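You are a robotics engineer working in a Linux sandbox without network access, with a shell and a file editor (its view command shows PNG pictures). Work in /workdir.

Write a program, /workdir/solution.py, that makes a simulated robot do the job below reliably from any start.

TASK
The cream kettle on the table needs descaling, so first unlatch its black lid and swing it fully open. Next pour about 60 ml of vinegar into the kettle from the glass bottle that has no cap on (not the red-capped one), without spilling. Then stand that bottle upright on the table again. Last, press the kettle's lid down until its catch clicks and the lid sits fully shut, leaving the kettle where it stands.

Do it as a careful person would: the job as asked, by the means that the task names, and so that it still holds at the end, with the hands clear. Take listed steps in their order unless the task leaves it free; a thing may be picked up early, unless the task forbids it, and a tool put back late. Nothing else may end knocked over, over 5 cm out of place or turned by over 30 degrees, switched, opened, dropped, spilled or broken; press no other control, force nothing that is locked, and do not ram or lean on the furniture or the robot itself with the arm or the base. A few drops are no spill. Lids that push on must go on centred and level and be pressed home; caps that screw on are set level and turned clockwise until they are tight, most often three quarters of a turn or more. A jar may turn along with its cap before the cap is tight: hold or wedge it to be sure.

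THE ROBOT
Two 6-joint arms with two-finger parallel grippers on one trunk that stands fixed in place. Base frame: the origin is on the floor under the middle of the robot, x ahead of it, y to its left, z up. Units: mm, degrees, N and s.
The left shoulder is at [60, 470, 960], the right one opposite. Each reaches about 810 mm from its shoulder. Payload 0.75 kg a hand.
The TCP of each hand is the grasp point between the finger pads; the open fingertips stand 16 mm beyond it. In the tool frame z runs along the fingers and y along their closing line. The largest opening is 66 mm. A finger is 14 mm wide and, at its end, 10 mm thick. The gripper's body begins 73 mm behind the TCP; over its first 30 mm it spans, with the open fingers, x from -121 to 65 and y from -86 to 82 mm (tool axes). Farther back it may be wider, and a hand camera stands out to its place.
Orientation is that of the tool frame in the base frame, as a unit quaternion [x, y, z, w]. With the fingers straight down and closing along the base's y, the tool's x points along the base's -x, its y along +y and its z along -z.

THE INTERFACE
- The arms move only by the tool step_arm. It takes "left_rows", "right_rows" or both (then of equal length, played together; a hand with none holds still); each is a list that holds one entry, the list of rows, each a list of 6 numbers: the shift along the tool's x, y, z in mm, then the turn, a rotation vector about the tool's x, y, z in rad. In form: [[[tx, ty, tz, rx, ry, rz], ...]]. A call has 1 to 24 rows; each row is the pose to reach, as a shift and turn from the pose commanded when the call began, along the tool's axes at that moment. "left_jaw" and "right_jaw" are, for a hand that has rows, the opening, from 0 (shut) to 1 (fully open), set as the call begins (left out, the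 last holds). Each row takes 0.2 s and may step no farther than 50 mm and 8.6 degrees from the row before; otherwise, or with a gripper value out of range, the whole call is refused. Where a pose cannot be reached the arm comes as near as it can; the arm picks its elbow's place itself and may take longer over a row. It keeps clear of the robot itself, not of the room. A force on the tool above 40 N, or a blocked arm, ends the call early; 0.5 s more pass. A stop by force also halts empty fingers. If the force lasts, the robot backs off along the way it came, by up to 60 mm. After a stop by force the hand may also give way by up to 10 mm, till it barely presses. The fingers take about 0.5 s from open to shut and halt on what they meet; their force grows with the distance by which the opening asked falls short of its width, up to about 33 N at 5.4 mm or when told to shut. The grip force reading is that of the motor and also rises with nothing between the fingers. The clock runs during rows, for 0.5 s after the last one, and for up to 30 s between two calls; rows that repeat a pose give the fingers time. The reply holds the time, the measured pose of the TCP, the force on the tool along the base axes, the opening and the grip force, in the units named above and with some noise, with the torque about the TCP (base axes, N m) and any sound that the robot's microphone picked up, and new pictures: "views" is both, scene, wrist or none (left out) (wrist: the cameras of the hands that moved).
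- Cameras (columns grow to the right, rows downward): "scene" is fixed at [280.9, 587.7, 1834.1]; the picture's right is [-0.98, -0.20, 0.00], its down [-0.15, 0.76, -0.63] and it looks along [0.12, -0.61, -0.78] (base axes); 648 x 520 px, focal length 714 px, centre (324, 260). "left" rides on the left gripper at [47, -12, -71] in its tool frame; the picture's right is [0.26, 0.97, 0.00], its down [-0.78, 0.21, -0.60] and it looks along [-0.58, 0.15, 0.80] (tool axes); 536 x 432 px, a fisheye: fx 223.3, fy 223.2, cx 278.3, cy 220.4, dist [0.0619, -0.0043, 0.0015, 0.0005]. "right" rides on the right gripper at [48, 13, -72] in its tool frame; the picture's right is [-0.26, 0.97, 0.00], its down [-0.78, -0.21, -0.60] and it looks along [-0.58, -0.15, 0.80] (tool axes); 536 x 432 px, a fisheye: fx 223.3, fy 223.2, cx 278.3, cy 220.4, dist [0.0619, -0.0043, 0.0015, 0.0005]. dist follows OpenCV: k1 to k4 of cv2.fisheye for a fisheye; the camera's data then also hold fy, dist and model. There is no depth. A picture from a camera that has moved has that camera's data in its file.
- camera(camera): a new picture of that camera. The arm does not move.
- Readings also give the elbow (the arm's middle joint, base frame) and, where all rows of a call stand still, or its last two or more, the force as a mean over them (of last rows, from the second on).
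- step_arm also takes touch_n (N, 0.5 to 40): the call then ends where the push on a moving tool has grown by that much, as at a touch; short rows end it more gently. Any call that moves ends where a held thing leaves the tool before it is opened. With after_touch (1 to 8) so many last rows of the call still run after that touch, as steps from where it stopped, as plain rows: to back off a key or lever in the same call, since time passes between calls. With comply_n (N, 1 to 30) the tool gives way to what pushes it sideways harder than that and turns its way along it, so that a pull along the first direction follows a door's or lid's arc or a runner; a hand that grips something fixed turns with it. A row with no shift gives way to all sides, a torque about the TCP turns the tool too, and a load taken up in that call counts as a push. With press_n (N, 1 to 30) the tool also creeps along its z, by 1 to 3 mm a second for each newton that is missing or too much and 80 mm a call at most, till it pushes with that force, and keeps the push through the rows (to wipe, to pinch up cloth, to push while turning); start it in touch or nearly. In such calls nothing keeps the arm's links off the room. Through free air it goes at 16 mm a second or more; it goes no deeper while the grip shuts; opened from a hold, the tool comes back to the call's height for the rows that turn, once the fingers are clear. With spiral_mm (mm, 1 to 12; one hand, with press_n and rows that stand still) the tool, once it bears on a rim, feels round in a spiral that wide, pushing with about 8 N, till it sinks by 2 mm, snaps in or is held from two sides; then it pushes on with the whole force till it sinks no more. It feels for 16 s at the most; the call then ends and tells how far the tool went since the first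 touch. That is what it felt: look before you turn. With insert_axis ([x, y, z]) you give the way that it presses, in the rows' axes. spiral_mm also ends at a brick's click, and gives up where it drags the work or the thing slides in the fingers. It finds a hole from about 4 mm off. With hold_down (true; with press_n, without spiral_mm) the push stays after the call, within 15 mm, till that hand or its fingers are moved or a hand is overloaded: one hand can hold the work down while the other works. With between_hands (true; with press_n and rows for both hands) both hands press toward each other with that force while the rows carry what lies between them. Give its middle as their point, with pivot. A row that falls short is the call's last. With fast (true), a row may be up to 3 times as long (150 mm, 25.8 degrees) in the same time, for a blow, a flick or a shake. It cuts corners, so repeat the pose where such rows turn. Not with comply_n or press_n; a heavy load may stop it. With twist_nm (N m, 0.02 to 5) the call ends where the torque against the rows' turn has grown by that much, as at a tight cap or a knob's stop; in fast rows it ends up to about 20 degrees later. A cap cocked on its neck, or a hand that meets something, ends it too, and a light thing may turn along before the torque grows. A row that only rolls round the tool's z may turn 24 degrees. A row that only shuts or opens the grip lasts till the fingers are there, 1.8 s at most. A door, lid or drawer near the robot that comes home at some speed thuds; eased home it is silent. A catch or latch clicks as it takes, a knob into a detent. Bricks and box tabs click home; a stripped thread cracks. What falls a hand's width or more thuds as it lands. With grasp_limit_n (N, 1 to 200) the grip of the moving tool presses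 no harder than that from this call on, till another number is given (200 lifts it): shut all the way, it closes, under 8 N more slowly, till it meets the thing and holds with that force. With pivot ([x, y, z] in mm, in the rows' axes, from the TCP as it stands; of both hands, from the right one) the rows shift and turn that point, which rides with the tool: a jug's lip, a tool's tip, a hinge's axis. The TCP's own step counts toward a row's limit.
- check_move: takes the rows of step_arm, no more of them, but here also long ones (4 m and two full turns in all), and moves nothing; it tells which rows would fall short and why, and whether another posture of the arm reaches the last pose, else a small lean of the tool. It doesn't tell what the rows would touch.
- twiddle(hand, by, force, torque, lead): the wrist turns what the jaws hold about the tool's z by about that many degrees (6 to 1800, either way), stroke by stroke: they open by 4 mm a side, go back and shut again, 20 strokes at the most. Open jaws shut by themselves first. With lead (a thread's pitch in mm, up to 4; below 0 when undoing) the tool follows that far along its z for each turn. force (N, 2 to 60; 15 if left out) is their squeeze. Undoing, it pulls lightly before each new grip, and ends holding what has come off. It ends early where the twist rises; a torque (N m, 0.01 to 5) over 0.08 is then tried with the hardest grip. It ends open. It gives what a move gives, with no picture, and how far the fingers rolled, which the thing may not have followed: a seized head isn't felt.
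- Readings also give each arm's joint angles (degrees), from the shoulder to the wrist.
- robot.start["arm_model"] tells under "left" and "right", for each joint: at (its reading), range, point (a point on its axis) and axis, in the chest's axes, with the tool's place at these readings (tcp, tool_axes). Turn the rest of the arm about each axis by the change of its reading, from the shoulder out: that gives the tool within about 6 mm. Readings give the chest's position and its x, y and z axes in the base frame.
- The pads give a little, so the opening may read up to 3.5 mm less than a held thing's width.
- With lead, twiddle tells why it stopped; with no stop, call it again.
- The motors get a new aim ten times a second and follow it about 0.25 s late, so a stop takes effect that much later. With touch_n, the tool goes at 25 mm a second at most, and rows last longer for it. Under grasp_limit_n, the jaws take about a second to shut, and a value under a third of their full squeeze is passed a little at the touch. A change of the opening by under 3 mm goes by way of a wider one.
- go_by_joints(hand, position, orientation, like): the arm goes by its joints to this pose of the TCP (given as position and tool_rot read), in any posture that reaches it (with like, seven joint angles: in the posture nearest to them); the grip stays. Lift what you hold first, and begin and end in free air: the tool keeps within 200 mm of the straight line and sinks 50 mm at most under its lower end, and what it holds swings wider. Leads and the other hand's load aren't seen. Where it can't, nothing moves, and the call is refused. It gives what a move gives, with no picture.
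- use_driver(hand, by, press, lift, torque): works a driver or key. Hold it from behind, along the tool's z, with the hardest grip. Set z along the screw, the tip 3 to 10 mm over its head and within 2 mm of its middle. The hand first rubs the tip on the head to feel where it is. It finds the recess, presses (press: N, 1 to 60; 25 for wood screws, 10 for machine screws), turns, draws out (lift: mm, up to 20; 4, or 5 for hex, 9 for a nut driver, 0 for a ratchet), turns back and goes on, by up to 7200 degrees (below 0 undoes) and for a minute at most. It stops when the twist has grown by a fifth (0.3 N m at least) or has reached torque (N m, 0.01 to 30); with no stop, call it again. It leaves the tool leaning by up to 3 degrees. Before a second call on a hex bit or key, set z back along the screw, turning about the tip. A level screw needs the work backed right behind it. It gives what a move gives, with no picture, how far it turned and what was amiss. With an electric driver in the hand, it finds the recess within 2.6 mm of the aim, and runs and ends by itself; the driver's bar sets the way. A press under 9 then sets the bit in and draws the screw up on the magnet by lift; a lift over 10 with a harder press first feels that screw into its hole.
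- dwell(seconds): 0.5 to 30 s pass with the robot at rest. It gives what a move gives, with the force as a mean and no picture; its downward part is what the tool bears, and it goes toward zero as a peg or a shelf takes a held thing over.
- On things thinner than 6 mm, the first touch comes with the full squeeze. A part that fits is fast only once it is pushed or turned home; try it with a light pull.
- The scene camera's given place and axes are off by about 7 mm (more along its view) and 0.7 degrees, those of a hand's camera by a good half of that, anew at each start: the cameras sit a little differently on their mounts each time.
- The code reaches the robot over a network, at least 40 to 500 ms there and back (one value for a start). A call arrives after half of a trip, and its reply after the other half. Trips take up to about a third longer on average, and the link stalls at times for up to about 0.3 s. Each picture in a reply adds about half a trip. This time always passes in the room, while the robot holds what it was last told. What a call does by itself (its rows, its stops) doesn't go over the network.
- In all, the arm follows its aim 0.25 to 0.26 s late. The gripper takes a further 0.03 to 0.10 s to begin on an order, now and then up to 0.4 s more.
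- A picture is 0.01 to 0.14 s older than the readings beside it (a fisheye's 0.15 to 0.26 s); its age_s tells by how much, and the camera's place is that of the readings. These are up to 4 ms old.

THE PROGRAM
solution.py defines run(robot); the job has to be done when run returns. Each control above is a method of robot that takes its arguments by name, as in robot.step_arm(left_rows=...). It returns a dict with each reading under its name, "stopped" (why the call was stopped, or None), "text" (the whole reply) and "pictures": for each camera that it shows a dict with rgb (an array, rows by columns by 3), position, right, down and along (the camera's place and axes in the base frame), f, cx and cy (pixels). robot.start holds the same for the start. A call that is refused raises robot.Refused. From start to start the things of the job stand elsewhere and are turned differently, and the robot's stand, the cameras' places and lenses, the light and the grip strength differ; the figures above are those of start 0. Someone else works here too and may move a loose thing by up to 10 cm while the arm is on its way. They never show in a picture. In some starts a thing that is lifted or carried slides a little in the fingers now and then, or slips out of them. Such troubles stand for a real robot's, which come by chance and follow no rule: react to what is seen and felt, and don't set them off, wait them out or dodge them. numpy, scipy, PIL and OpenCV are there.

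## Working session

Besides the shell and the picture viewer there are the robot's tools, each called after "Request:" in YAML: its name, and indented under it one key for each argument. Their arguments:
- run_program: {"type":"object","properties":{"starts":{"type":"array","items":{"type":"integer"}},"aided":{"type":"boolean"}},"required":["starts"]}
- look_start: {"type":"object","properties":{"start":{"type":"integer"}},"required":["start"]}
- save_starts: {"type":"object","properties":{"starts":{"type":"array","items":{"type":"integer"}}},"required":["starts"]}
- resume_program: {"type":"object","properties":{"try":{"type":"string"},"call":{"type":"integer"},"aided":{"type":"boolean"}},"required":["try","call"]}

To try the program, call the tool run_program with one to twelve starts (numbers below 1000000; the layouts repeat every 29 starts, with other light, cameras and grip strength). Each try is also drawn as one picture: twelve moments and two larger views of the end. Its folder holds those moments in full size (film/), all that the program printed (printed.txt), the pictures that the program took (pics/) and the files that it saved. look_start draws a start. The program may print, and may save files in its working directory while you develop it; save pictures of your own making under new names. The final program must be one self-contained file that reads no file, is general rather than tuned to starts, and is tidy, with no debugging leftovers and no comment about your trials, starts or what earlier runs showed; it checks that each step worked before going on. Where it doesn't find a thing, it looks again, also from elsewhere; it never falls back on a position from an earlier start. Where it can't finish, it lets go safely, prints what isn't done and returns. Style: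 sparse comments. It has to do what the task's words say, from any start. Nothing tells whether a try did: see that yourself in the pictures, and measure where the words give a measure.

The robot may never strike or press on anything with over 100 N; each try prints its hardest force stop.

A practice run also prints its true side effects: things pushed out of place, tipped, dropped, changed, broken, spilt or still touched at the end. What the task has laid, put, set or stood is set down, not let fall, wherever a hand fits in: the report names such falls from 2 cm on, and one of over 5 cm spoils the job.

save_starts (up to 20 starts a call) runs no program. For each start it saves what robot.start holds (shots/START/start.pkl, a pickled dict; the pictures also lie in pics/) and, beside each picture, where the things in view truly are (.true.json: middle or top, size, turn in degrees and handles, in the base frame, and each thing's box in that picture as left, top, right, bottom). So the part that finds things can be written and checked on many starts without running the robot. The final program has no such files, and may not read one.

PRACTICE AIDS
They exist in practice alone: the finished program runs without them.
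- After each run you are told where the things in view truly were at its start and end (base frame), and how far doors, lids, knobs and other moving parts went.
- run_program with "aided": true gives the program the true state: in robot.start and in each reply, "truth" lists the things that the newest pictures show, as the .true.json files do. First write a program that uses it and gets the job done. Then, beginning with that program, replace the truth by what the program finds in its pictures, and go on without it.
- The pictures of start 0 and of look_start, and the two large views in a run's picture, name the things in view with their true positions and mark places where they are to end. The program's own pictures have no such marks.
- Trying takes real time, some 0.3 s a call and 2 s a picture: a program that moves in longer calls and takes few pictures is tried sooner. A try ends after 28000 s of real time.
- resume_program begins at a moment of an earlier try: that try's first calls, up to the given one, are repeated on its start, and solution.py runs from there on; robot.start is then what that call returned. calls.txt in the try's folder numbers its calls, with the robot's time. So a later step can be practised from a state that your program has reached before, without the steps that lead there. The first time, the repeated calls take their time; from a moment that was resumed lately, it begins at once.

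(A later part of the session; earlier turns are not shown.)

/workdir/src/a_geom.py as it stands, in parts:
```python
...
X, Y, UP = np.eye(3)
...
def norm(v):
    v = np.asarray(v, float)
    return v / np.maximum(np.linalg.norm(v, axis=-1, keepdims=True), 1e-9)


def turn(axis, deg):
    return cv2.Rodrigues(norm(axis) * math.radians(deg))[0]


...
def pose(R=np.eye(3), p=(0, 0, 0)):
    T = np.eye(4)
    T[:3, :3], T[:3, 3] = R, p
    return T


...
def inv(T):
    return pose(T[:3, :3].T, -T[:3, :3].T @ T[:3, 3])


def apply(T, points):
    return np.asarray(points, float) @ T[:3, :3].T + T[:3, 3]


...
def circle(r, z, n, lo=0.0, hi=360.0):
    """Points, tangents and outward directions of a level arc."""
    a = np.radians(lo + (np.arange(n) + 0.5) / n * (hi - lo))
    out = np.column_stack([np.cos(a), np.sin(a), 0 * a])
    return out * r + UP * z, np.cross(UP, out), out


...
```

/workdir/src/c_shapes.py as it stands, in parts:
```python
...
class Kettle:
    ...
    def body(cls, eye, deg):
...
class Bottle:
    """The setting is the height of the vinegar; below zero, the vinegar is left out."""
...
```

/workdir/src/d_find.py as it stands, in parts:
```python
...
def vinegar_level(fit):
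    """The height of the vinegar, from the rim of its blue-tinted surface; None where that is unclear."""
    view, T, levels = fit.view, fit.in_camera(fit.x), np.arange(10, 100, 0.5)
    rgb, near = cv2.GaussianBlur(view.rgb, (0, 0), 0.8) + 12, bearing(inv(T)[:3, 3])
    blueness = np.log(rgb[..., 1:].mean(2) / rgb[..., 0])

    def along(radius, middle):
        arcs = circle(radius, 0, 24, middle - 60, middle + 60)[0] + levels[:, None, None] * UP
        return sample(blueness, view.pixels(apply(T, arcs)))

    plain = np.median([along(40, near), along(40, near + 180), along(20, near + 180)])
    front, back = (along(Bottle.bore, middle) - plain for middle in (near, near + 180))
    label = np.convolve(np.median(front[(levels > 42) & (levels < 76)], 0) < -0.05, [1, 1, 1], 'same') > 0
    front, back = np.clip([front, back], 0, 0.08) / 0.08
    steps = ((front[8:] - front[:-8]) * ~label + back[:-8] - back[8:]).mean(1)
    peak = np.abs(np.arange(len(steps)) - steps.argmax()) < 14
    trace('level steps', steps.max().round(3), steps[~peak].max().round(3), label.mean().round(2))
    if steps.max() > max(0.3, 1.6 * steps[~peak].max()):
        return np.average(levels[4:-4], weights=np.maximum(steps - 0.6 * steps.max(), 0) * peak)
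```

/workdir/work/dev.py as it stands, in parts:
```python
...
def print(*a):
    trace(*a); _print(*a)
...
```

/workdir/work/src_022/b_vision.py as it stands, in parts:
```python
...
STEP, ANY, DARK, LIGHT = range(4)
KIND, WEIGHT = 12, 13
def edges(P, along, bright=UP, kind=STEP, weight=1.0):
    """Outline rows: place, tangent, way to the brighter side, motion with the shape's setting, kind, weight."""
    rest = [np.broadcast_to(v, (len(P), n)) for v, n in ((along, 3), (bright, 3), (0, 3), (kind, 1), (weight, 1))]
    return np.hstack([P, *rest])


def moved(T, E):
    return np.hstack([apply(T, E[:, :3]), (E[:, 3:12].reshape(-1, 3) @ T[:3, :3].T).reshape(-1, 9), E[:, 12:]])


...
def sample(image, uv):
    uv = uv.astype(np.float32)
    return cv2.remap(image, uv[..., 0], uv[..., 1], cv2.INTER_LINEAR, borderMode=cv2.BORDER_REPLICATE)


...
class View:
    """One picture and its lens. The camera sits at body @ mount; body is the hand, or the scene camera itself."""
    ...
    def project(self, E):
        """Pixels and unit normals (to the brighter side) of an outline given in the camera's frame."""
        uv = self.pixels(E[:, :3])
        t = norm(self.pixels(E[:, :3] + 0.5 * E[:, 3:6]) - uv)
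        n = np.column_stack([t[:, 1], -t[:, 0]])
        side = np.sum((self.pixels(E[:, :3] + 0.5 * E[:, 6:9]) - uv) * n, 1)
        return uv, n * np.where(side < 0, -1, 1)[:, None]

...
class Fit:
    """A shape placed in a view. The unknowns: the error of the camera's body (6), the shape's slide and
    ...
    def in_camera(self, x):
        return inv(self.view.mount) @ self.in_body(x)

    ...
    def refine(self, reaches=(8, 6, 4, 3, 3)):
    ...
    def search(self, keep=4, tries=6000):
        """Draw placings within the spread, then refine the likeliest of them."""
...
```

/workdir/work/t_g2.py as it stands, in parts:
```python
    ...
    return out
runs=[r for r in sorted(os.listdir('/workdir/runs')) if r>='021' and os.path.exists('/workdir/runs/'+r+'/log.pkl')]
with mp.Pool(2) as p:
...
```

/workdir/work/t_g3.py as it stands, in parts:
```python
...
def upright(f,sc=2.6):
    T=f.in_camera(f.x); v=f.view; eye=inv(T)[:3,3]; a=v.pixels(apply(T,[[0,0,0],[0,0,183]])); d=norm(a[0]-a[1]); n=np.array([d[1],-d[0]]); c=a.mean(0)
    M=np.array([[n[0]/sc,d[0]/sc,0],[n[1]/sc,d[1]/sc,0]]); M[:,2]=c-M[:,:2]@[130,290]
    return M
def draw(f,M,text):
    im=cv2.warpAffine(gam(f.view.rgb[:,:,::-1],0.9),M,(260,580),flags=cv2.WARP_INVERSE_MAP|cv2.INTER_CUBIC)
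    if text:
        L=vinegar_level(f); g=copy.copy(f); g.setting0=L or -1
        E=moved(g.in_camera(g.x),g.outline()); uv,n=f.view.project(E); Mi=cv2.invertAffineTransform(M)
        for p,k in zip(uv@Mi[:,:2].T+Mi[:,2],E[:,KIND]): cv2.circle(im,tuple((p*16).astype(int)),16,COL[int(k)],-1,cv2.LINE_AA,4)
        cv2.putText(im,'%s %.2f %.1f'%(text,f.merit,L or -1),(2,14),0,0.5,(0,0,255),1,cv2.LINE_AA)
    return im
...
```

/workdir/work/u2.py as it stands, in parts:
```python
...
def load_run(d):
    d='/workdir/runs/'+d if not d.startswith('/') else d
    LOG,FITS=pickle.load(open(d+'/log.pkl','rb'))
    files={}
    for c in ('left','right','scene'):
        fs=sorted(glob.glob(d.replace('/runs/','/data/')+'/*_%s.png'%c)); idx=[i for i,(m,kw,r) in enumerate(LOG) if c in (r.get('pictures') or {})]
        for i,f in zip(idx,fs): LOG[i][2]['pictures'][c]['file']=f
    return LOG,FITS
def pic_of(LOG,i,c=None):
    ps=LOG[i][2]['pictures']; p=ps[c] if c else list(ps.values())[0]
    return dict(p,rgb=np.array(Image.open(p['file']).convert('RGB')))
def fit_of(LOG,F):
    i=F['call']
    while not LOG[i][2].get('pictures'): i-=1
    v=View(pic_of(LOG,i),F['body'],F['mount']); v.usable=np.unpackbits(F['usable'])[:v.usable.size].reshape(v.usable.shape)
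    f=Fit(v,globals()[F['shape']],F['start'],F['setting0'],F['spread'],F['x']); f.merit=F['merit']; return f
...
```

View /workdir/work/v4.jpg

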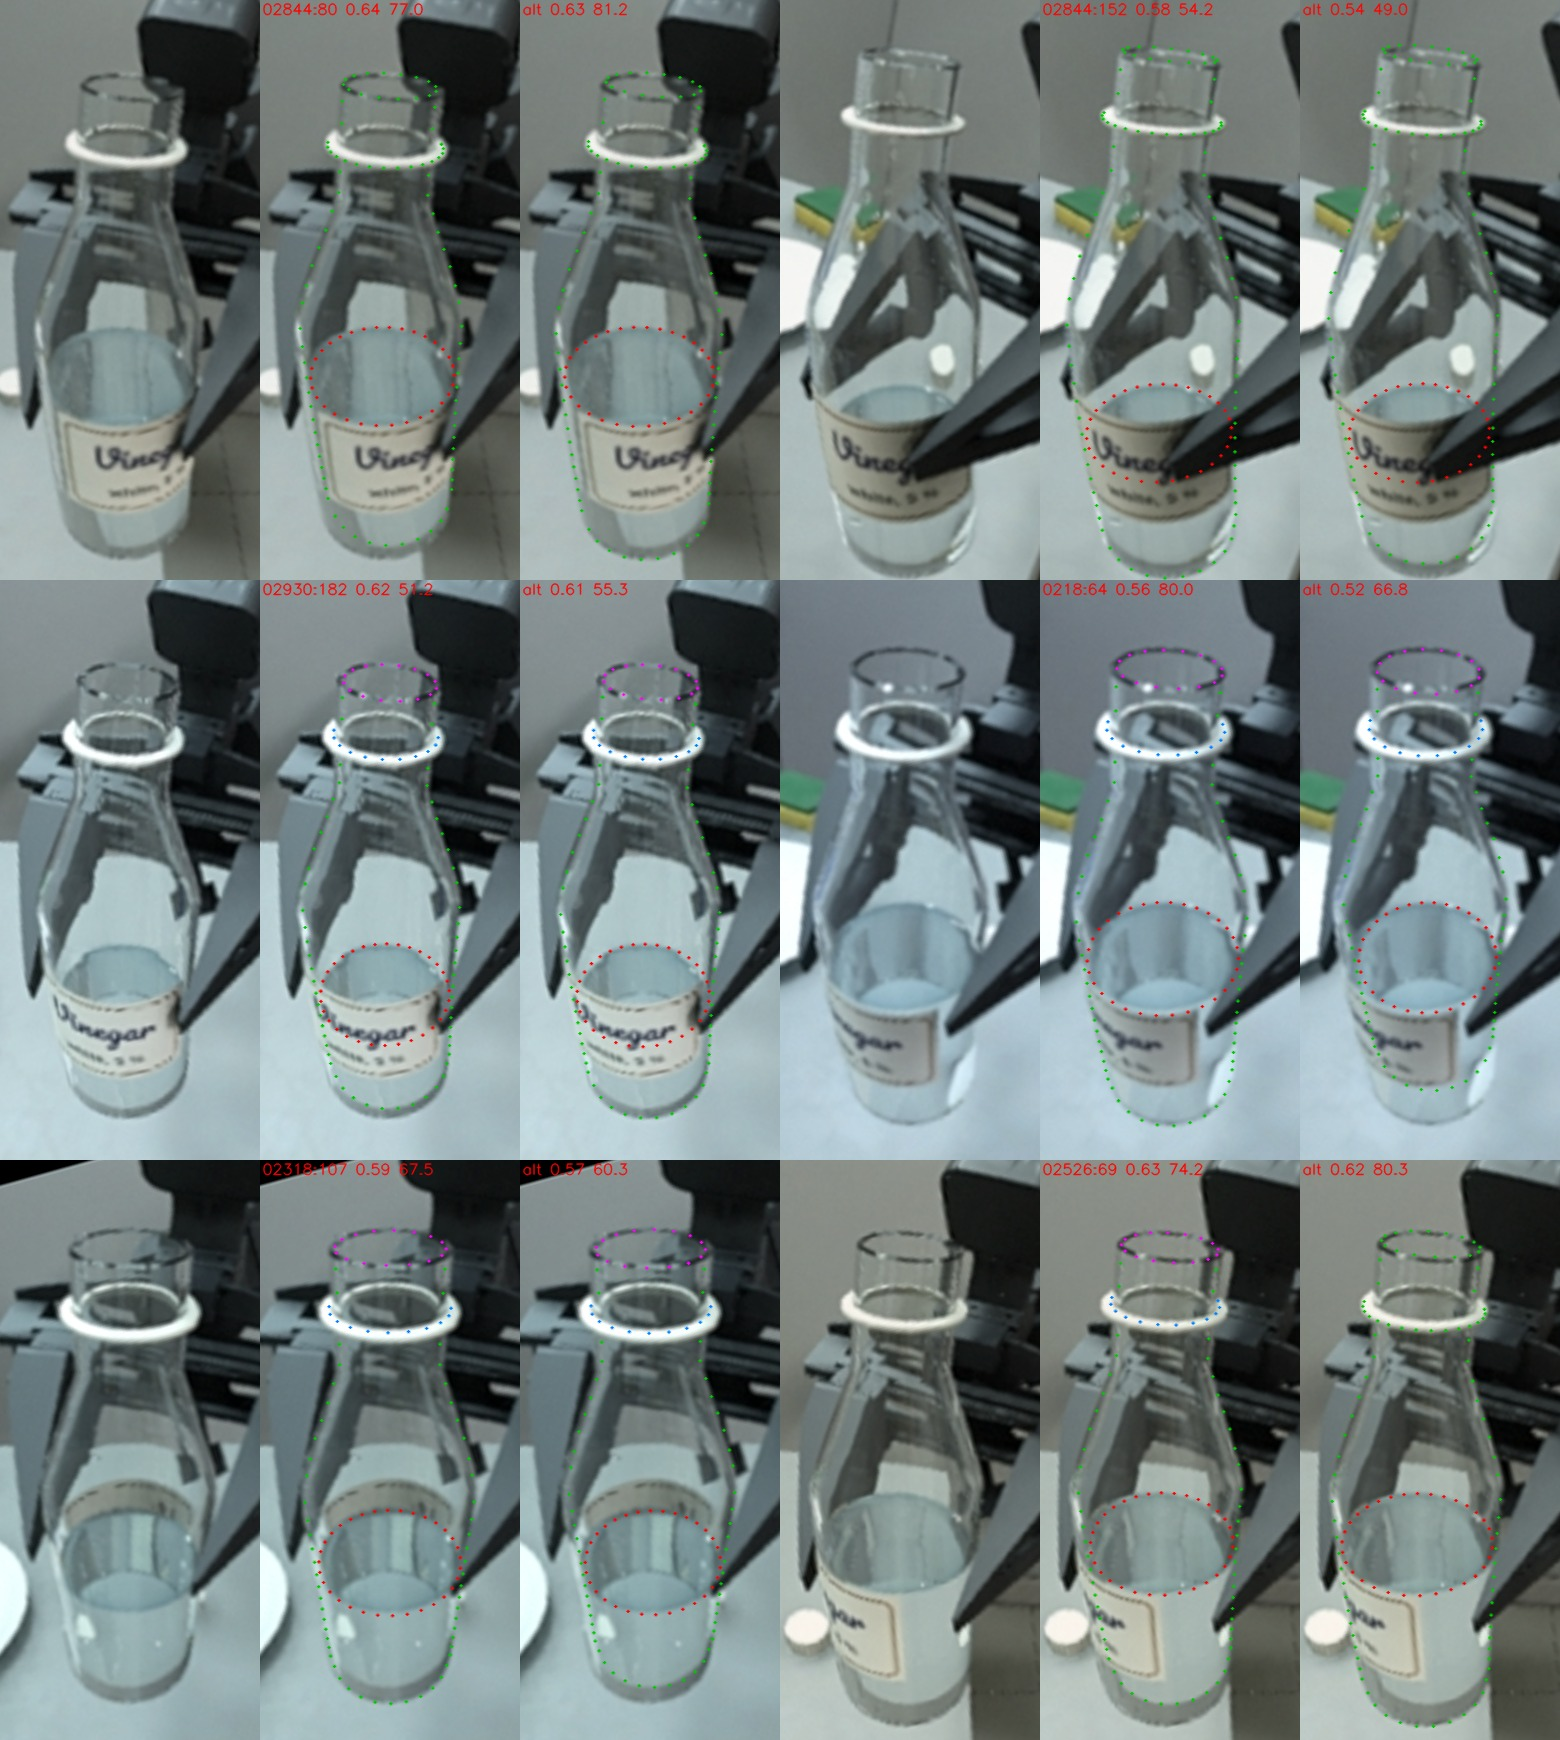

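```bash
cd /workdir/work; cat > t_g4.py <<'E'
from t_g3 import *
ims=[]; G=[]
for run in [r for r in sorted(os.listdir('/workdir/runs')) if r>='021' and os.path.exists('/workdir/runs/'+r+'/log.pkl')]:
    LOG,FITS=load_run(run); k=0
    for F in FITS:
        if F['tag']!='gauge': continue
        f=fit_of(LOG,F); v=f.view
        G.append(dict(name='%s:%d'%(run.replace('start',''),F['call']+1),run=run,pic=pic_of(LOG,F['call']),F=F))
        if k in(0,2):
            im=draw(f,upright(f),'')[380:580,30:230].copy(); cv2.putText(im,G[-1]['name'],(2,14),0,0.45,(0,0,255),1,cv2.LINE_AA); ims.append(cv2.resize(im,(150,150)))
        k+=1
pickle.dump(G,open('gauges2.pkl','wb'))
n=11; ims+=[ims[0]*0]*(-len(ims)%n); cv2.imwrite('v4.jpg',np.vstack([np.hstack(ims[i:i+n]) for i in range(0,len(ims),n)]),[1,92])
E
python3 t_g4.py
```

```text
(no output)
```

View /workdir/work/v4.jpg

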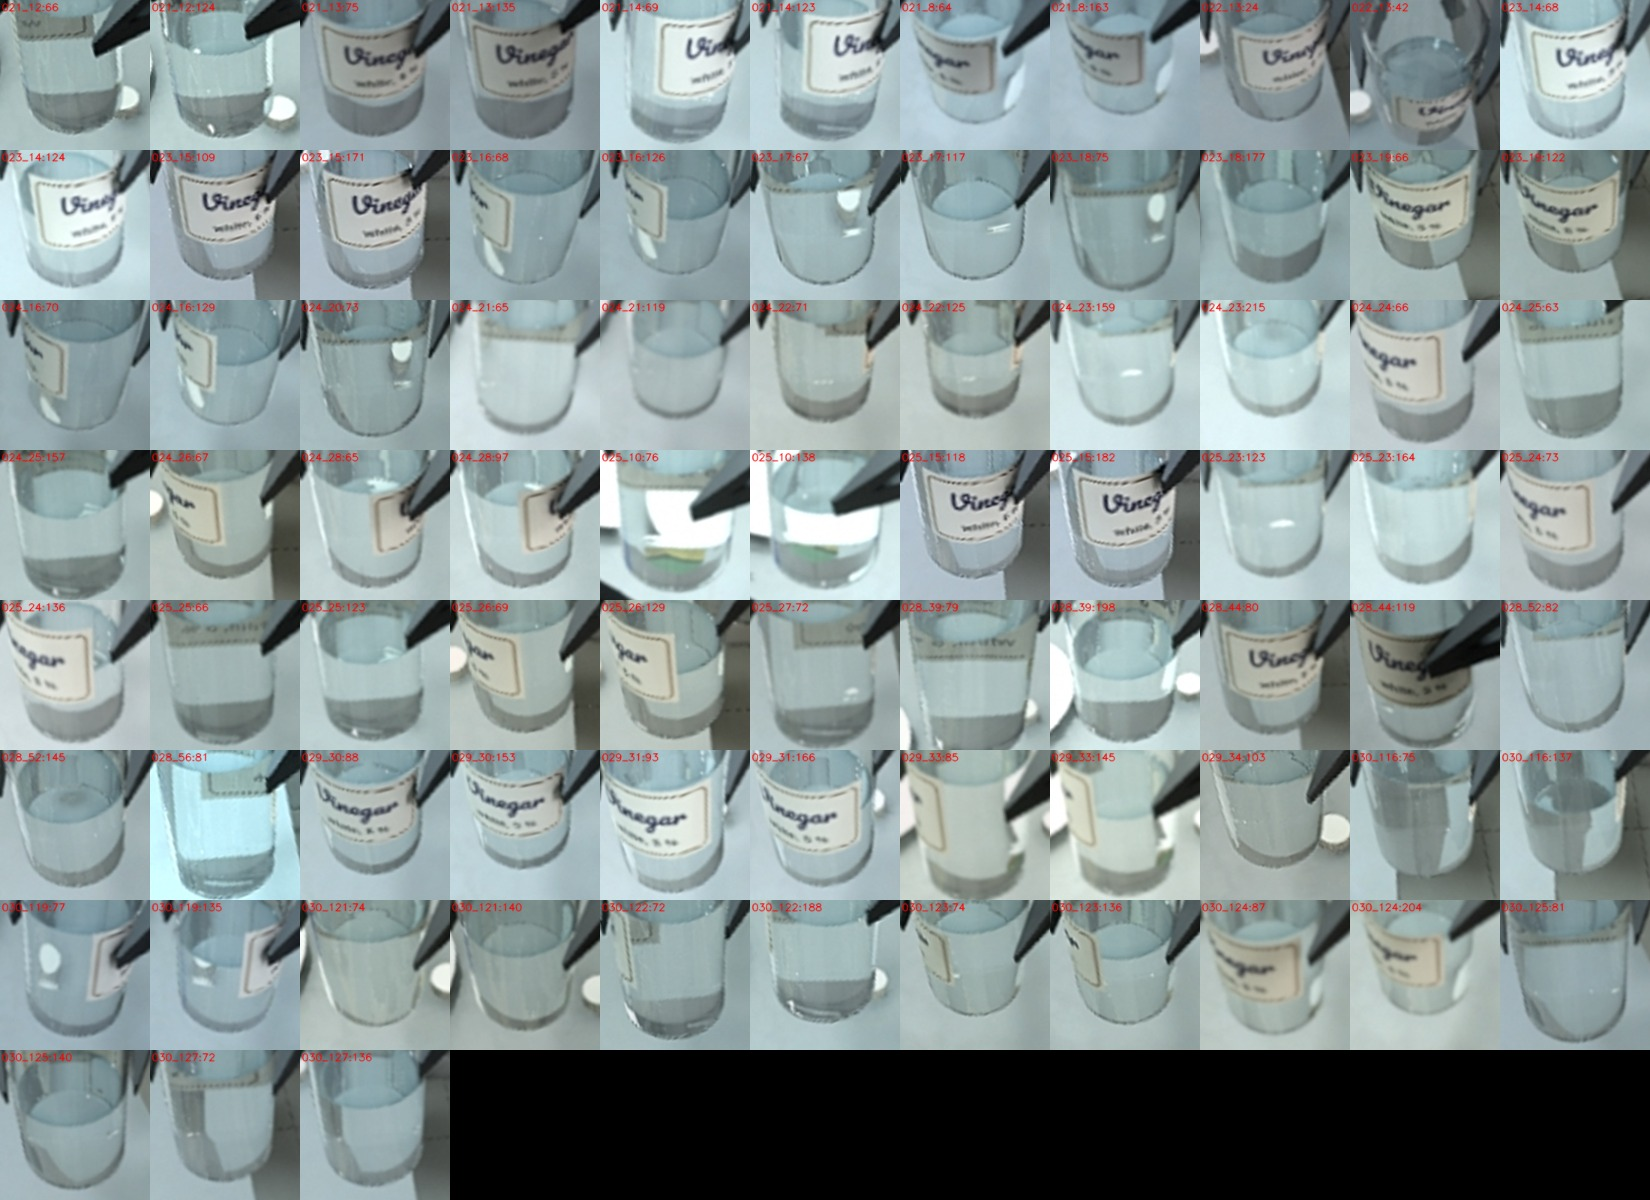

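```bash
cd /workdir/work; cat > t_g5.py <<'E'
from t_g3 import *
import multiprocessing as mp
G=pickle.load(open('gauges2.pkl','rb'))
class Raised(Bottle):
    @classmethod
    def outline(cls, eye, level):
        E=super().outline(eye,level)
        foot=np.abs(E[:,2]-1.3)<0.01
        E[foot,6:9]=norm(E[foot,:3]*[1,1,0])*0.5-UP; E[foot,KIND]=STEP; E[foot,WEIGHT]*=W
        return E
W=float(sys.argv[1])
def one(g):
    F=g['F']; v=View(g['pic'],F['body'],F['mount']); v.usable=np.unpackbits(F['usable'])[:v.usable.size].reshape(v.usable.shape); B=F['start']; S=[18,18,18,4,4,0,0,0,0,0]
    t=time.time()
    wide=Fit(v,Raised,B,-1,S).search(10,20000)
    two=max(wide,Fit(v,Raised,B,-1,S,wide.x).search(6,6000),key=merit)
    near=Fit(v,Raised,v.body@two.held,-1,[5,5,5,2,2,0,0,0,0,0]).search(6); t=time.time()-t
    fs=[two]+[Fit(v,Raised,B,-1,S,[a,b,c]+[0]*7).search(3,3000) for a,b,c in [(0,0,25),(0,0,-25),(20,0,0),(-20,0,0)]]
    fs.sort(key=lambda f:-f.merit); L=[vinegar_level(f) or -1 for f in fs]; k=next((i for i in range(len(fs)) if abs(L[i]-L[0])>2),None)
    return g['name'],F['setting0'],wide.merit,vinegar_level(wide) or -1,near.merit,vinegar_level(near) or -1,fs[0].merit,L[0],fs[k].merit if k else 0,L[k] if k else 0,t
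with mp.Pool(2) as p: R=p.map(one,G,4)
pickle.dump(R,open('g5_%s.pkl'%sys.argv[1],'wb')); last=None
for r in R:
    n=r[0].split(':')[0]
    if n!=last: print('\n'+n,end=' '); last=n
    odd=max(abs(r[3]-r[5]),abs(r[7]-r[5]),abs(r[1]-r[5]))>1.3 or r[4]<0.5
    print(('{%s old %.1f wide %.2f %.1f near %.2f %.1f best %.2f %.1f}'%(r[0].split(':')[1],*r[1:8]) if odd else '%.1f'%r[5])+('(alt -%.2f %.1f)'%(r[6]-r[8],r[9]) if r[6]-r[8]<0.05 else ''),end=' ')
E
export OMP_NUM_THREADS=1 OPENBLAS_NUM_THREADS=1; time python3 t_g5.py 1.7
```

```text
021_12 79.2 78.9 57.1 53.8 
021_13 80.1 73.6 56.1 
021_14 82.7 76.1 59.6 {149 old -1.0 wide 0.65 54.7 near 0.66 54.7 best 0.65 54.8} {157 old -1.0 wide 0.68 54.9 near 0.69 54.9 best 0.68 54.8} {165 old 81.6 wide 0.66 55.1 near 0.66 55.1 best 0.66 55.0} {173 old 81.7 wide 0.64 54.9 near 0.64 54.9 best 0.65 55.0} {201 old 81.9 wide 0.64 -1.0 near 0.65 -1.0 best 0.64 -1.0} {229 old 82.3 wide 0.66 -1.0 near 0.66 -1.0 best 0.67 -1.0} {256 old 81.9 wide 0.64 -1.0 near 0.65 -1.0 best 0.65 -1.0} {287 old 81.7 wide 0.62 -1.0 near 0.62 -1.0 best 0.62 -1.0} {318 old 81.4 wide 0.63 -1.0 near 0.63 -1.0 best 0.63 -1.0} 
021_8 {64 old 80.3 wide 0.53 65.7 near 0.54 65.3 best 0.55 80.2}(alt -0.02 65.7) 80.7 67.2 55.6 
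022_13 79.5 {38 old -1.0 wide 0.43 47.6 near 0.50 50.9 best 0.46 51.8} {42 old 24.2 wide 0.44 -1.0 near 0.46 -1.0 best 0.45 -1.0} {46 old 24.0 wide 0.46 50.7 near 0.49 50.7 best 0.49 50.8} 
023_14 82.8 77.8 54.0 
023_15 82.1 77.5 56.7 
023_16 {68 old 79.6 wide 0.61 81.1 near 0.60 81.0 best 0.61 81.1} 77.1 56.1 52.1 
023_17 81.6 68.3 57.5 
023_18 81.8 67.5 65.6 55.7 
023_19 79.3 78.2 54.3 
024_16 81.0 73.5 59.4 56.5 
024_20 80.4 {100 old 55.0 wide 0.61 53.1 near 0.69 55.0 best 0.69 54.9} 
024_21 80.8 {93 old 64.6 wide 0.52 61.8 near 0.56 61.4 best 0.58 64.7} 55.1 
024_22 81.2 78.7 56.1 
024_23 {159 old 81.3 wide 0.59 -1.0 near 0.60 -1.0 best 0.61 81.3}(alt -0.01 -1.0) 78.7 57.5 52.1 
024_24 81.6 69.2 
024_25 80.6 69.0 54.1 
024_26 80.7 
024_28 {65 old 77.1 wide 0.66 80.6 near 0.65 80.7 best 0.66 80.6} 80.7 70.6 55.5 
025_10 80.3 61.8 54.7 
025_15 {118 old 81.6 wide 0.50 58.8 near 0.51 58.9 best 0.65 82.0} 74.1 59.8 52.2 
025_23 84.8 80.4 76.4 75.9 62.8 59.6 50.6 
025_24 81.7 63.7 54.3 
025_25 79.4 57.2 54.0 
025_26 80.5 71.7 54.8 
025_27 79.9 54.7 
028_39 79.9 {165 old 69.2 wide 0.62 65.6 near 0.62 65.9 best 0.67 69.2}(alt -0.03 65.9) 52.2 
028_44 {80 old 77.0 wide 0.60 81.2 near 0.61 81.4 best 0.62 81.2} {84 old 77.7 wide 0.58 80.8 near 0.58 80.9 best 0.58 80.8} {119 old 67.0 wide 0.56 70.2 near 0.57 70.3 best 0.57 70.6} {152 old 49.0 wide 0.55 54.5 near 0.57 54.5 best 0.57 54.4} 
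028_52 81.7 74.4 56.8 
028_56 79.6 50.0 
029_30 79.6 80.2 65.1 55.5 
029_31 80.7 76.6 57.6 58.4 56.4 
029_33 79.7 79.6 59.3 53.4 
029_34 {103 old 79.6 wide 0.62 79.4 near 0.64 79.1 best 0.62 -1.0}(alt -0.00 79.4) 
030_116 {75 old 81.3 wide 0.50 67.5 near 0.56 81.7 best 0.57 81.7} 76.2 {137 old 56.8 wide 0.52 41.8 near 0.57 58.1 best 0.58 58.0} 
030_119 81.3 76.1 58.8 53.0 
030_121 80.1 80.5 68.1 54.4 
030_122 79.5 78.4 {188 old 78.9 wide 0.65 65.5 near 0.67 65.4 best 0.65 65.6} 43.6 43.5 
030_123 81.1 81.6 63.2 57.1 
030_124 80.5 80.4 69.5 57.5 52.5 
030_125 80.7 72.1 53.9 
030_127 81.3 80.5 62.1 58.6 54.2 
real	4m40.885s
user	8m10.679s
sys	0m12.122s
```

```bash
cd /workdir/work; cat > t_g6.py <<'E'
from t_g3 import *
import multiprocessing as mp
G=pickle.load(open('gauges2.pkl','rb'))
class Raised(Bottle):
    @classmethod
    def outline(cls, eye, level):
        E=super().outline(eye,level)
        foot=np.abs(E[:,2]-1.3)<0.01
        E[foot,6:9]=norm(E[foot,:3]*[1,1,0])*0.5-UP; E[foot,KIND]=STEP; E[foot,WEIGHT]*=1.5
        return E
def ring(fit,L):
    view,T=fit.view,fit.in_camera(fit.x); rgb=cv2.GaussianBlur(view.rgb,(0,0),0.8)+12; b=np.log(rgb[...,1:].mean(2)/rgb[...,0])
    P,t,out=circle(Bottle.bore,L,48); uv,n=view.project(moved(T,edges(P,t,out)))
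    d=sample(b,(uv-1.5*n)[None])[0]-sample(b,(uv+1.5*n)[None])[0]
    return np.clip(d/0.05,-0.3,1).mean()
ST=[0]
def tr(*a,**k):
    if a[0]=='level steps': ST[0]=a[1]
u2.trace=tr
def one(g):
    F=g['F']; v=View(g['pic'],F['body'],F['mount']); v.usable=np.unpackbits(F['usable'])[:v.usable.size].reshape(v.usable.shape); B=F['start']; S=[18,18,18,4,4,0,0,0,0,0]
    t=time.time()
    wide=Fit(v,Raised,B,-1,S).search(8,12000)
    W=v.body@wide.held; eye=(v.body@v.mount)[:3,3]; neck=apply(W,UP*165); ray=norm(neck-eye); axis=np.cross(ray,W[:3,2]); fs=[]
    for mm in (-16,-8,0,8,16):
        for deg in (-12,-8,-4,0,4,8,12):
            P=pose(p=neck+mm*ray)@pose(turn(axis,deg))@pose(p=-neck)@W
            fs.append(Fit(v,Raised,P,-1,[8,8,8,3,3,0,0,0,0,0]).refine((6,4,3,3)))
    t=time.time()-t; fs.sort(key=lambda f:-f.merit); out=[]
    for f in fs:
        if f.merit<fs[0].merit-0.12: break
        H=f.held
        if any(np.linalg.norm(apply(H,[0,0,0])-apply(o[0],[0,0,0]))<2.5 for o in out): continue
        L=vinegar_level(f) or -1; D=inv(B)@v.body@H
        out.append((H,f.merit,L,ST[0],ring(f,L) if L>0 else 0,math.degrees(math.acos(D[2,2])),np.linalg.norm(apply(D,UP*90)-UP*90)))
    return g['name'],out,t
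with mp.Pool(2) as p: R=p.map(one,G,4)
pickle.dump(R,open('g6.pkl','wb')); last=None
for name,out,t in R:
    n=name.split(':')[0]
    if n!=last: print('\n'+n,end=' '); last=n
    alt=next((o for o in out if abs(o[2]-out[0][2])>2),None); f=lambda o:'m%.2f L%.1f s%.2f r%.2f %.0fd %.0fmm'%o[1:]
    print('{%s: %s | %s}'%(name.split(':')[1],f(out[0]),f(alt)) if alt and out[0][1]-alt[1]<0.06 else '%.1f'%out[0][2],end=' ')
print(np.mean([r[2] for r in R]))
E
export OMP_NUM_THREADS=1 OPENBLAS_NUM_THREADS=1; time python3 t_g6.py
```

```text
021_12 {66: m0.64 L79.0 s1.12 r0.90 4d 21mm | m0.59 L71.9 s0.65 r0.48 10d 27mm} 79.0 57.8 {155: m0.66 L51.0 s0.60 r0.56 5d 21mm | m0.63 L45.8 s0.63 r0.52 14d 27mm} 
021_13 80.1 73.6 56.0 
021_14 82.7 76.1 59.7 54.7 54.9 55.3 55.0 -1.0 -1.0 -1.0 -1.0 -1.0 
021_8 {64: m0.56 L80.3 s0.73 r0.84 5d 6mm | m0.54 L65.6 s0.64 r0.66 10d 10mm} 80.6 {163: m0.59 L67.1 s0.75 r0.48 6d 5mm | m0.54 L50.1 s0.58 r0.46 10d 13mm} 60.2 
022_13 79.8 {38: m0.50 L49.4 s0.54 r0.78 9d 41mm | m0.46 L51.5 s0.84 r0.72 5d 54mm} {42: m0.46 L-1.0 s0.60 r0.00 9d 45mm | m0.42 L59.1 s0.43 r0.43 5d 44mm} {46: m0.46 L-1.0 s0.43 r0.00 11d 30mm | m0.44 L68.0 s0.35 r0.70 4d 41mm} 
023_14 82.8 77.8 54.0 
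023_15 81.9 77.5 56.8 
023_16 {68: m0.62 L80.9 s1.03 r0.88 2d 15mm | m0.56 L75.7 s1.04 r0.82 4d 10mm} {97: m0.61 L76.9 s1.00 r0.89 3d 15mm | m0.56 L69.3 s1.00 r0.85 6d 11mm} 56.1 {154: m0.62 L52.1 s0.80 r0.70 4d 18mm | m0.57 L-1.0 s0.48 r0.00 1d 13mm} 
023_17 82.5 {94: m0.68 L68.3 s0.97 r0.84 5d 11mm | m0.62 L64.3 s0.79 r0.62 5d 7mm} {117: m0.68 L57.4 s1.11 r0.81 5d 10mm | m0.65 L55.0 s0.67 r0.66 4d 7mm} 
023_18 82.3 67.5 65.5 55.9 
023_19 79.2 78.1 54.5 
024_16 {70: m0.59 L80.7 s0.97 r0.88 2d 15mm | m0.56 L76.5 s0.95 r0.81 4d 13mm} {101: m0.59 L73.4 s0.88 r0.73 3d 18mm | m0.55 L64.7 s0.98 r0.86 6d 11mm} 59.1 56.5 
024_20 80.5 55.0 
024_21 80.9 64.8 {119: m0.59 L55.1 s1.01 r0.91 2d 14mm | m0.53 L52.7 s0.76 r0.74 5d 19mm} 
024_22 81.5 78.6 56.2 
024_23 {159: m0.62 L81.2 s0.76 r0.74 4d 18mm | m0.60 L77.3 s0.75 r0.58 8d 19mm} {188: m0.59 L78.5 s0.70 r0.81 4d 23mm | m0.57 L75.6 s0.78 r0.65 8d 25mm} {215: m0.55 L-1.0 s0.63 r0.00 2d 23mm | m0.52 L57.3 s1.05 r0.94 3d 22mm} 52.3 
024_24 81.6 69.1 
024_25 80.4 69.1 53.9 
024_26 80.7 
024_28 80.6 80.7 70.4 {123: m0.65 L55.7 s0.50 r0.59 4d 18mm | m0.59 L58.4 s0.47 r0.35 7d 19mm} 
025_10 80.6 {115: m0.55 L61.7 s0.42 r0.68 3d 13mm | m0.51 L58.1 s0.74 r0.62 4d 11mm} 54.6 
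025_15 82.1 74.1 59.7 52.1 
025_23 {123: m0.62 L84.9 s0.72 r0.41 3d 19mm | m0.60 L81.3 s0.86 r0.77 5d 18mm} 80.4 76.4 75.9 62.8 59.7 50.5 
025_24 81.7 63.7 54.1 
025_25 79.0 {95: m0.60 L57.7 s0.63 r0.53 3d 31mm | m0.56 L51.7 s0.66 r0.47 8d 33mm} {123: m0.60 L53.6 s0.62 r0.48 4d 30mm | m0.56 L49.0 s0.87 r0.61 8d 33mm} 
025_26 80.5 71.7 54.5 
025_27 79.7 {99: m0.61 L54.7 s0.70 r0.57 5d 29mm | m0.57 L50.7 s0.60 r0.49 5d 31mm} 
028_39 79.7 69.2 {198: m0.66 L52.2 s1.11 r0.96 2d 7mm | m0.61 L49.7 s0.78 r0.65 4d 9mm} 
028_44 {80: m0.63 L81.3 s0.63 r0.85 6d 16mm | m0.58 L76.4 s0.54 r0.76 4d 16mm} {84: m0.58 L80.9 s0.56 r0.70 6d 17mm | m0.53 L65.1 s0.57 r0.67 5d 26mm} 70.9 {152: m0.58 L54.5 s0.62 r0.46 7d 15mm | m0.54 L33.9 s0.46 r0.55 3d 29mm} 
028_52 {82: m0.67 L80.8 s0.99 r0.88 4d 19mm | m0.61 L78.0 s1.10 r0.76 8d 18mm} 74.2 56.9 
028_56 {81: m0.70 L79.6 s0.88 r0.57 5d 34mm | m0.65 L74.9 s0.91 r0.48 9d 37mm} {112: m0.67 L49.0 s0.65 r0.43 6d 30mm | m0.62 L45.2 s0.87 r0.54 9d 33mm} 
029_30 79.7 80.3 65.5 55.5 
029_31 80.7 76.7 57.6 58.1 56.4 
029_33 79.1 -1.0 59.4 53.4 
029_34 {103: m0.62 L79.4 s1.17 r0.91 5d 15mm | m0.61 L-1.0 s0.69 r0.00 8d 13mm} 
030_116 {75: m0.57 L82.7 s0.62 r0.71 1d 7mm | m0.53 L86.5 s0.77 r0.66 3d 10mm} {107: m0.58 L76.2 s0.89 r0.75 2d 8mm | m0.52 L80.4 s0.89 r0.63 4d 11mm} {137: m0.59 L58.0 s0.88 r0.80 2d 6mm | m0.55 L60.1 s0.84 r0.75 2d 7mm} 
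030_119 81.3 76.1 58.9 52.8 
030_121 80.1 80.6 68.1 54.4 
030_122 79.5 {108: m0.65 L78.5 s0.80 r0.52 6d 36mm | m0.61 L76.2 s0.78 r0.49 6d 37mm} 65.3 43.5 43.4 
030_123 81.0 81.7 63.3 57.1 
030_124 79.8 80.4 69.5 57.8 {404: m0.54 L52.6 s0.58 r0.45 5d 5mm | m0.48 L31.8 s0.39 r0.40 11d 14mm} 
030_125 80.9 72.5 54.0 
030_127 {72: m0.60 L81.1 s1.10 r0.86 4d 7mm | m0.55 L77.6 s1.09 r0.85 3d 9mm} 80.5 {136: m0.61 L62.3 s1.13 r0.88 4d 7mm | m0.56 L47.8 s0.68 r0.57 5d 15mm} {166: m0.58 L58.7 s1.13 r0.93 4d 5mm | m0.54 L51.6 s1.01 r0.66 11d 18mm} {197: m0.59 L54.5 s1.15 r0.98 4d 4mm | m0.55 L47.7 s0.94 r0.65 11d 17mm} 1.9425144924479685
real	2m43.842s
user	4m57.649s
sys	0m5.130s
```

```bash
cd /workdir/work; cat > t_g7.py <<'E'
import pickle,numpy as np
R=pickle.load(open('g6.pkl','rb')); O={r[0]:r for r in pickle.load(open('g5_1.7.pkl','rb'))}
ref={n:np.median([r[1] if r[1]>0 and not n.startswith('021_14') else r[7],r[5],r[7]]) for n,r in O.items()}
ref.update({'021_8:64':80.2,'025_15:118':82,'028_39:165':69.2,'024_23:159':81.3,'025_23:123':81.0})
for wr,ws,wt in [(0,0,0),(0.1,0,0),(0.15,0,0),(0.2,0,0),(0.15,0,0.0005),(0.15,0,0.001),(0.2,0,0.001),(0.1,0.05,0.0005),(0.3,0,0.001)]:
    bad=[];gaps=[];full=[]
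    for n,out,t in R:
        if n.startswith('022_13') or ref[n]<0: continue
        sc=[o[1]+wr*o[4]+ws*o[3]-wt*o[5]**2 for o in out]; k=int(np.argmax(sc)); L=out[k][2]
        if abs(L-ref[n])>1.5: bad.append('%s %.1f/%.1f'%(n,L,ref[n]))
        g=[s for s,o in zip(sc,out) if abs(o[2]-ref[n])>3.5 and o[2]>0]; 
        if g: gaps.append(max(s for s,o in zip(sc,out) if abs(o[2]-ref[n])<=3.5)-max(g))
    print(wr,ws,wt,np.sort(gaps)[:8].round(3),bad)
E
python3 t_g7.py
```

```text
0 0 0 [-0.116 -0.025  0.015  0.018  0.03   0.032  0.037  0.039] ['021_12:155 51.0/53.6', '021_8:191 60.2/55.6', '024_23:215 -1.0/57.5', '025_23:123 84.9/81.0', '029_33:117 -1.0/80.0']
0.1 0 0 [-0.119  0.011  0.028  0.028  0.029  0.032  0.033  0.035] ['021_12:155 51.0/53.6', '021_8:191 60.2/55.6', '029_33:117 -1.0/80.0', '030_116:75 83.4/81.7']
0.15 0 0 [-0.121  0.021  0.022  0.024  0.027  0.028  0.029  0.035] ['021_12:155 51.0/53.6', '021_8:191 60.2/55.6', '029_33:117 -1.0/80.0', '030_116:75 83.4/81.7']
0.2 0 0 [-0.123  0.015  0.016  0.016  0.02   0.023  0.029  0.034] ['021_12:155 51.0/53.6', '021_8:191 60.2/55.6', '029_33:117 -1.0/80.0', '030_116:75 83.4/81.7']
0.15 0 0.0005 [-0.121  0.006  0.023  0.034  0.036  0.041  0.047  0.048] ['021_12:155 51.0/53.6', '021_8:191 60.2/55.6', '029_33:117 -1.0/80.0', '030_116:75 83.4/81.7']
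0.15 0 0.001 [-0.122 -0.012  0.016  0.02   0.037  0.037  0.039  0.044] ['021_12:155 51.0/53.6', '021_8:191 60.2/55.6', '028_44:152 33.9/54.4', '029_33:117 -1.0/80.0', '030_116:75 83.4/81.7']
0.2 0 0.001 [-0.123 -0.017  0.015  0.023  0.025  0.034  0.035  0.046] ['021_12:155 51.0/53.6', '021_8:191 60.2/55.6', '028_44:152 33.9/54.4', '029_33:117 -1.0/80.0', '030_116:75 83.4/81.7']
0.1 0.05 0.0005 [-0.118  0.012  0.019  0.034  0.035  0.04   0.042  0.045] ['021_12:155 51.0/53.6', '021_8:191 60.2/55.6', '029_33:117 -1.0/80.0', '030_116:75 83.4/81.7']
0.3 0 0.001 [-0.126 -0.026 -0.005  0.002  0.006  0.025  0.047  0.048] ['021_12:155 48.6/53.6', '021_8:191 60.2/55.6', '028_44:152 33.9/54.4', '029_33:117 -1.0/80.0', '030_116:75 83.4/81.7']
```

```bash
cd /workdir/work; cat > t_g8.py <<'E'
from t_g3 import *
G={g['name']:g for g in pickle.load(open('gauges2.pkl','rb'))}; R={r[0]:r[1] for r in pickle.load(open('g6.pkl','rb'))}
ims=[]
for n in sys.argv[1:]:
    g=G[n]; F=g['F']; v=View(g['pic'],F['body'],F['mount']); v.usable=np.unpackbits(F['usable'])[:v.usable.size].reshape(v.usable.shape)
    old=Fit(v,Bottle,F['start'],-1,F['spread'],F['x']); old.merit=F['merit']
    new=Fit(v,Bottle,v.body@R[n][0][0],-1,[1]*10); new.merit=R[n][0][1]; M=upright(old)
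    print(n,[np.round(o[1:],2).tolist() for o in R[n][:3]])
    ims+=[draw(old,M,''),draw(old,M,n),draw(new,M,'new')]
ims+=[ims[0]*0]*(-len(ims)%6); cv2.imwrite('v4.jpg',np.vstack([np.hstack(ims[i:i+6]) for i in range(0,len(ims),6)]),[1,92])
E
python3 t_g8.py 021_12:155 021_8:191 029_33:117 021_14:229
```

```text
021_12:155 [[0.66, 51.0, 0.6, 0.56, 5.24, 21.37], [0.63, 45.84, 0.63, 0.52, 13.51, 26.95], [0.56, 48.61, 0.68, 0.84, 2.12, 21.76]]
021_8:191 [[0.53, 60.21, 0.49, 0.4, 1.47, 16.39], [0.51, 61.94, 0.5, 0.4, 5.34, 24.28], [0.46, 37.52, 0.51, 0.55, 11.59, 19.35]]
029_33:117 [[0.61, -1.0, 0.47, 0.0, 9.71, 13.76]]
021_14:229 [[0.66, -1.0, 0.05, 0.0, 4.82, 11.14], [0.62, -1.0, 0.05, 0.0, 9.33, 14.08], [0.55, -1.0, 0.06, 0.0, 4.61, 15.55]]
```

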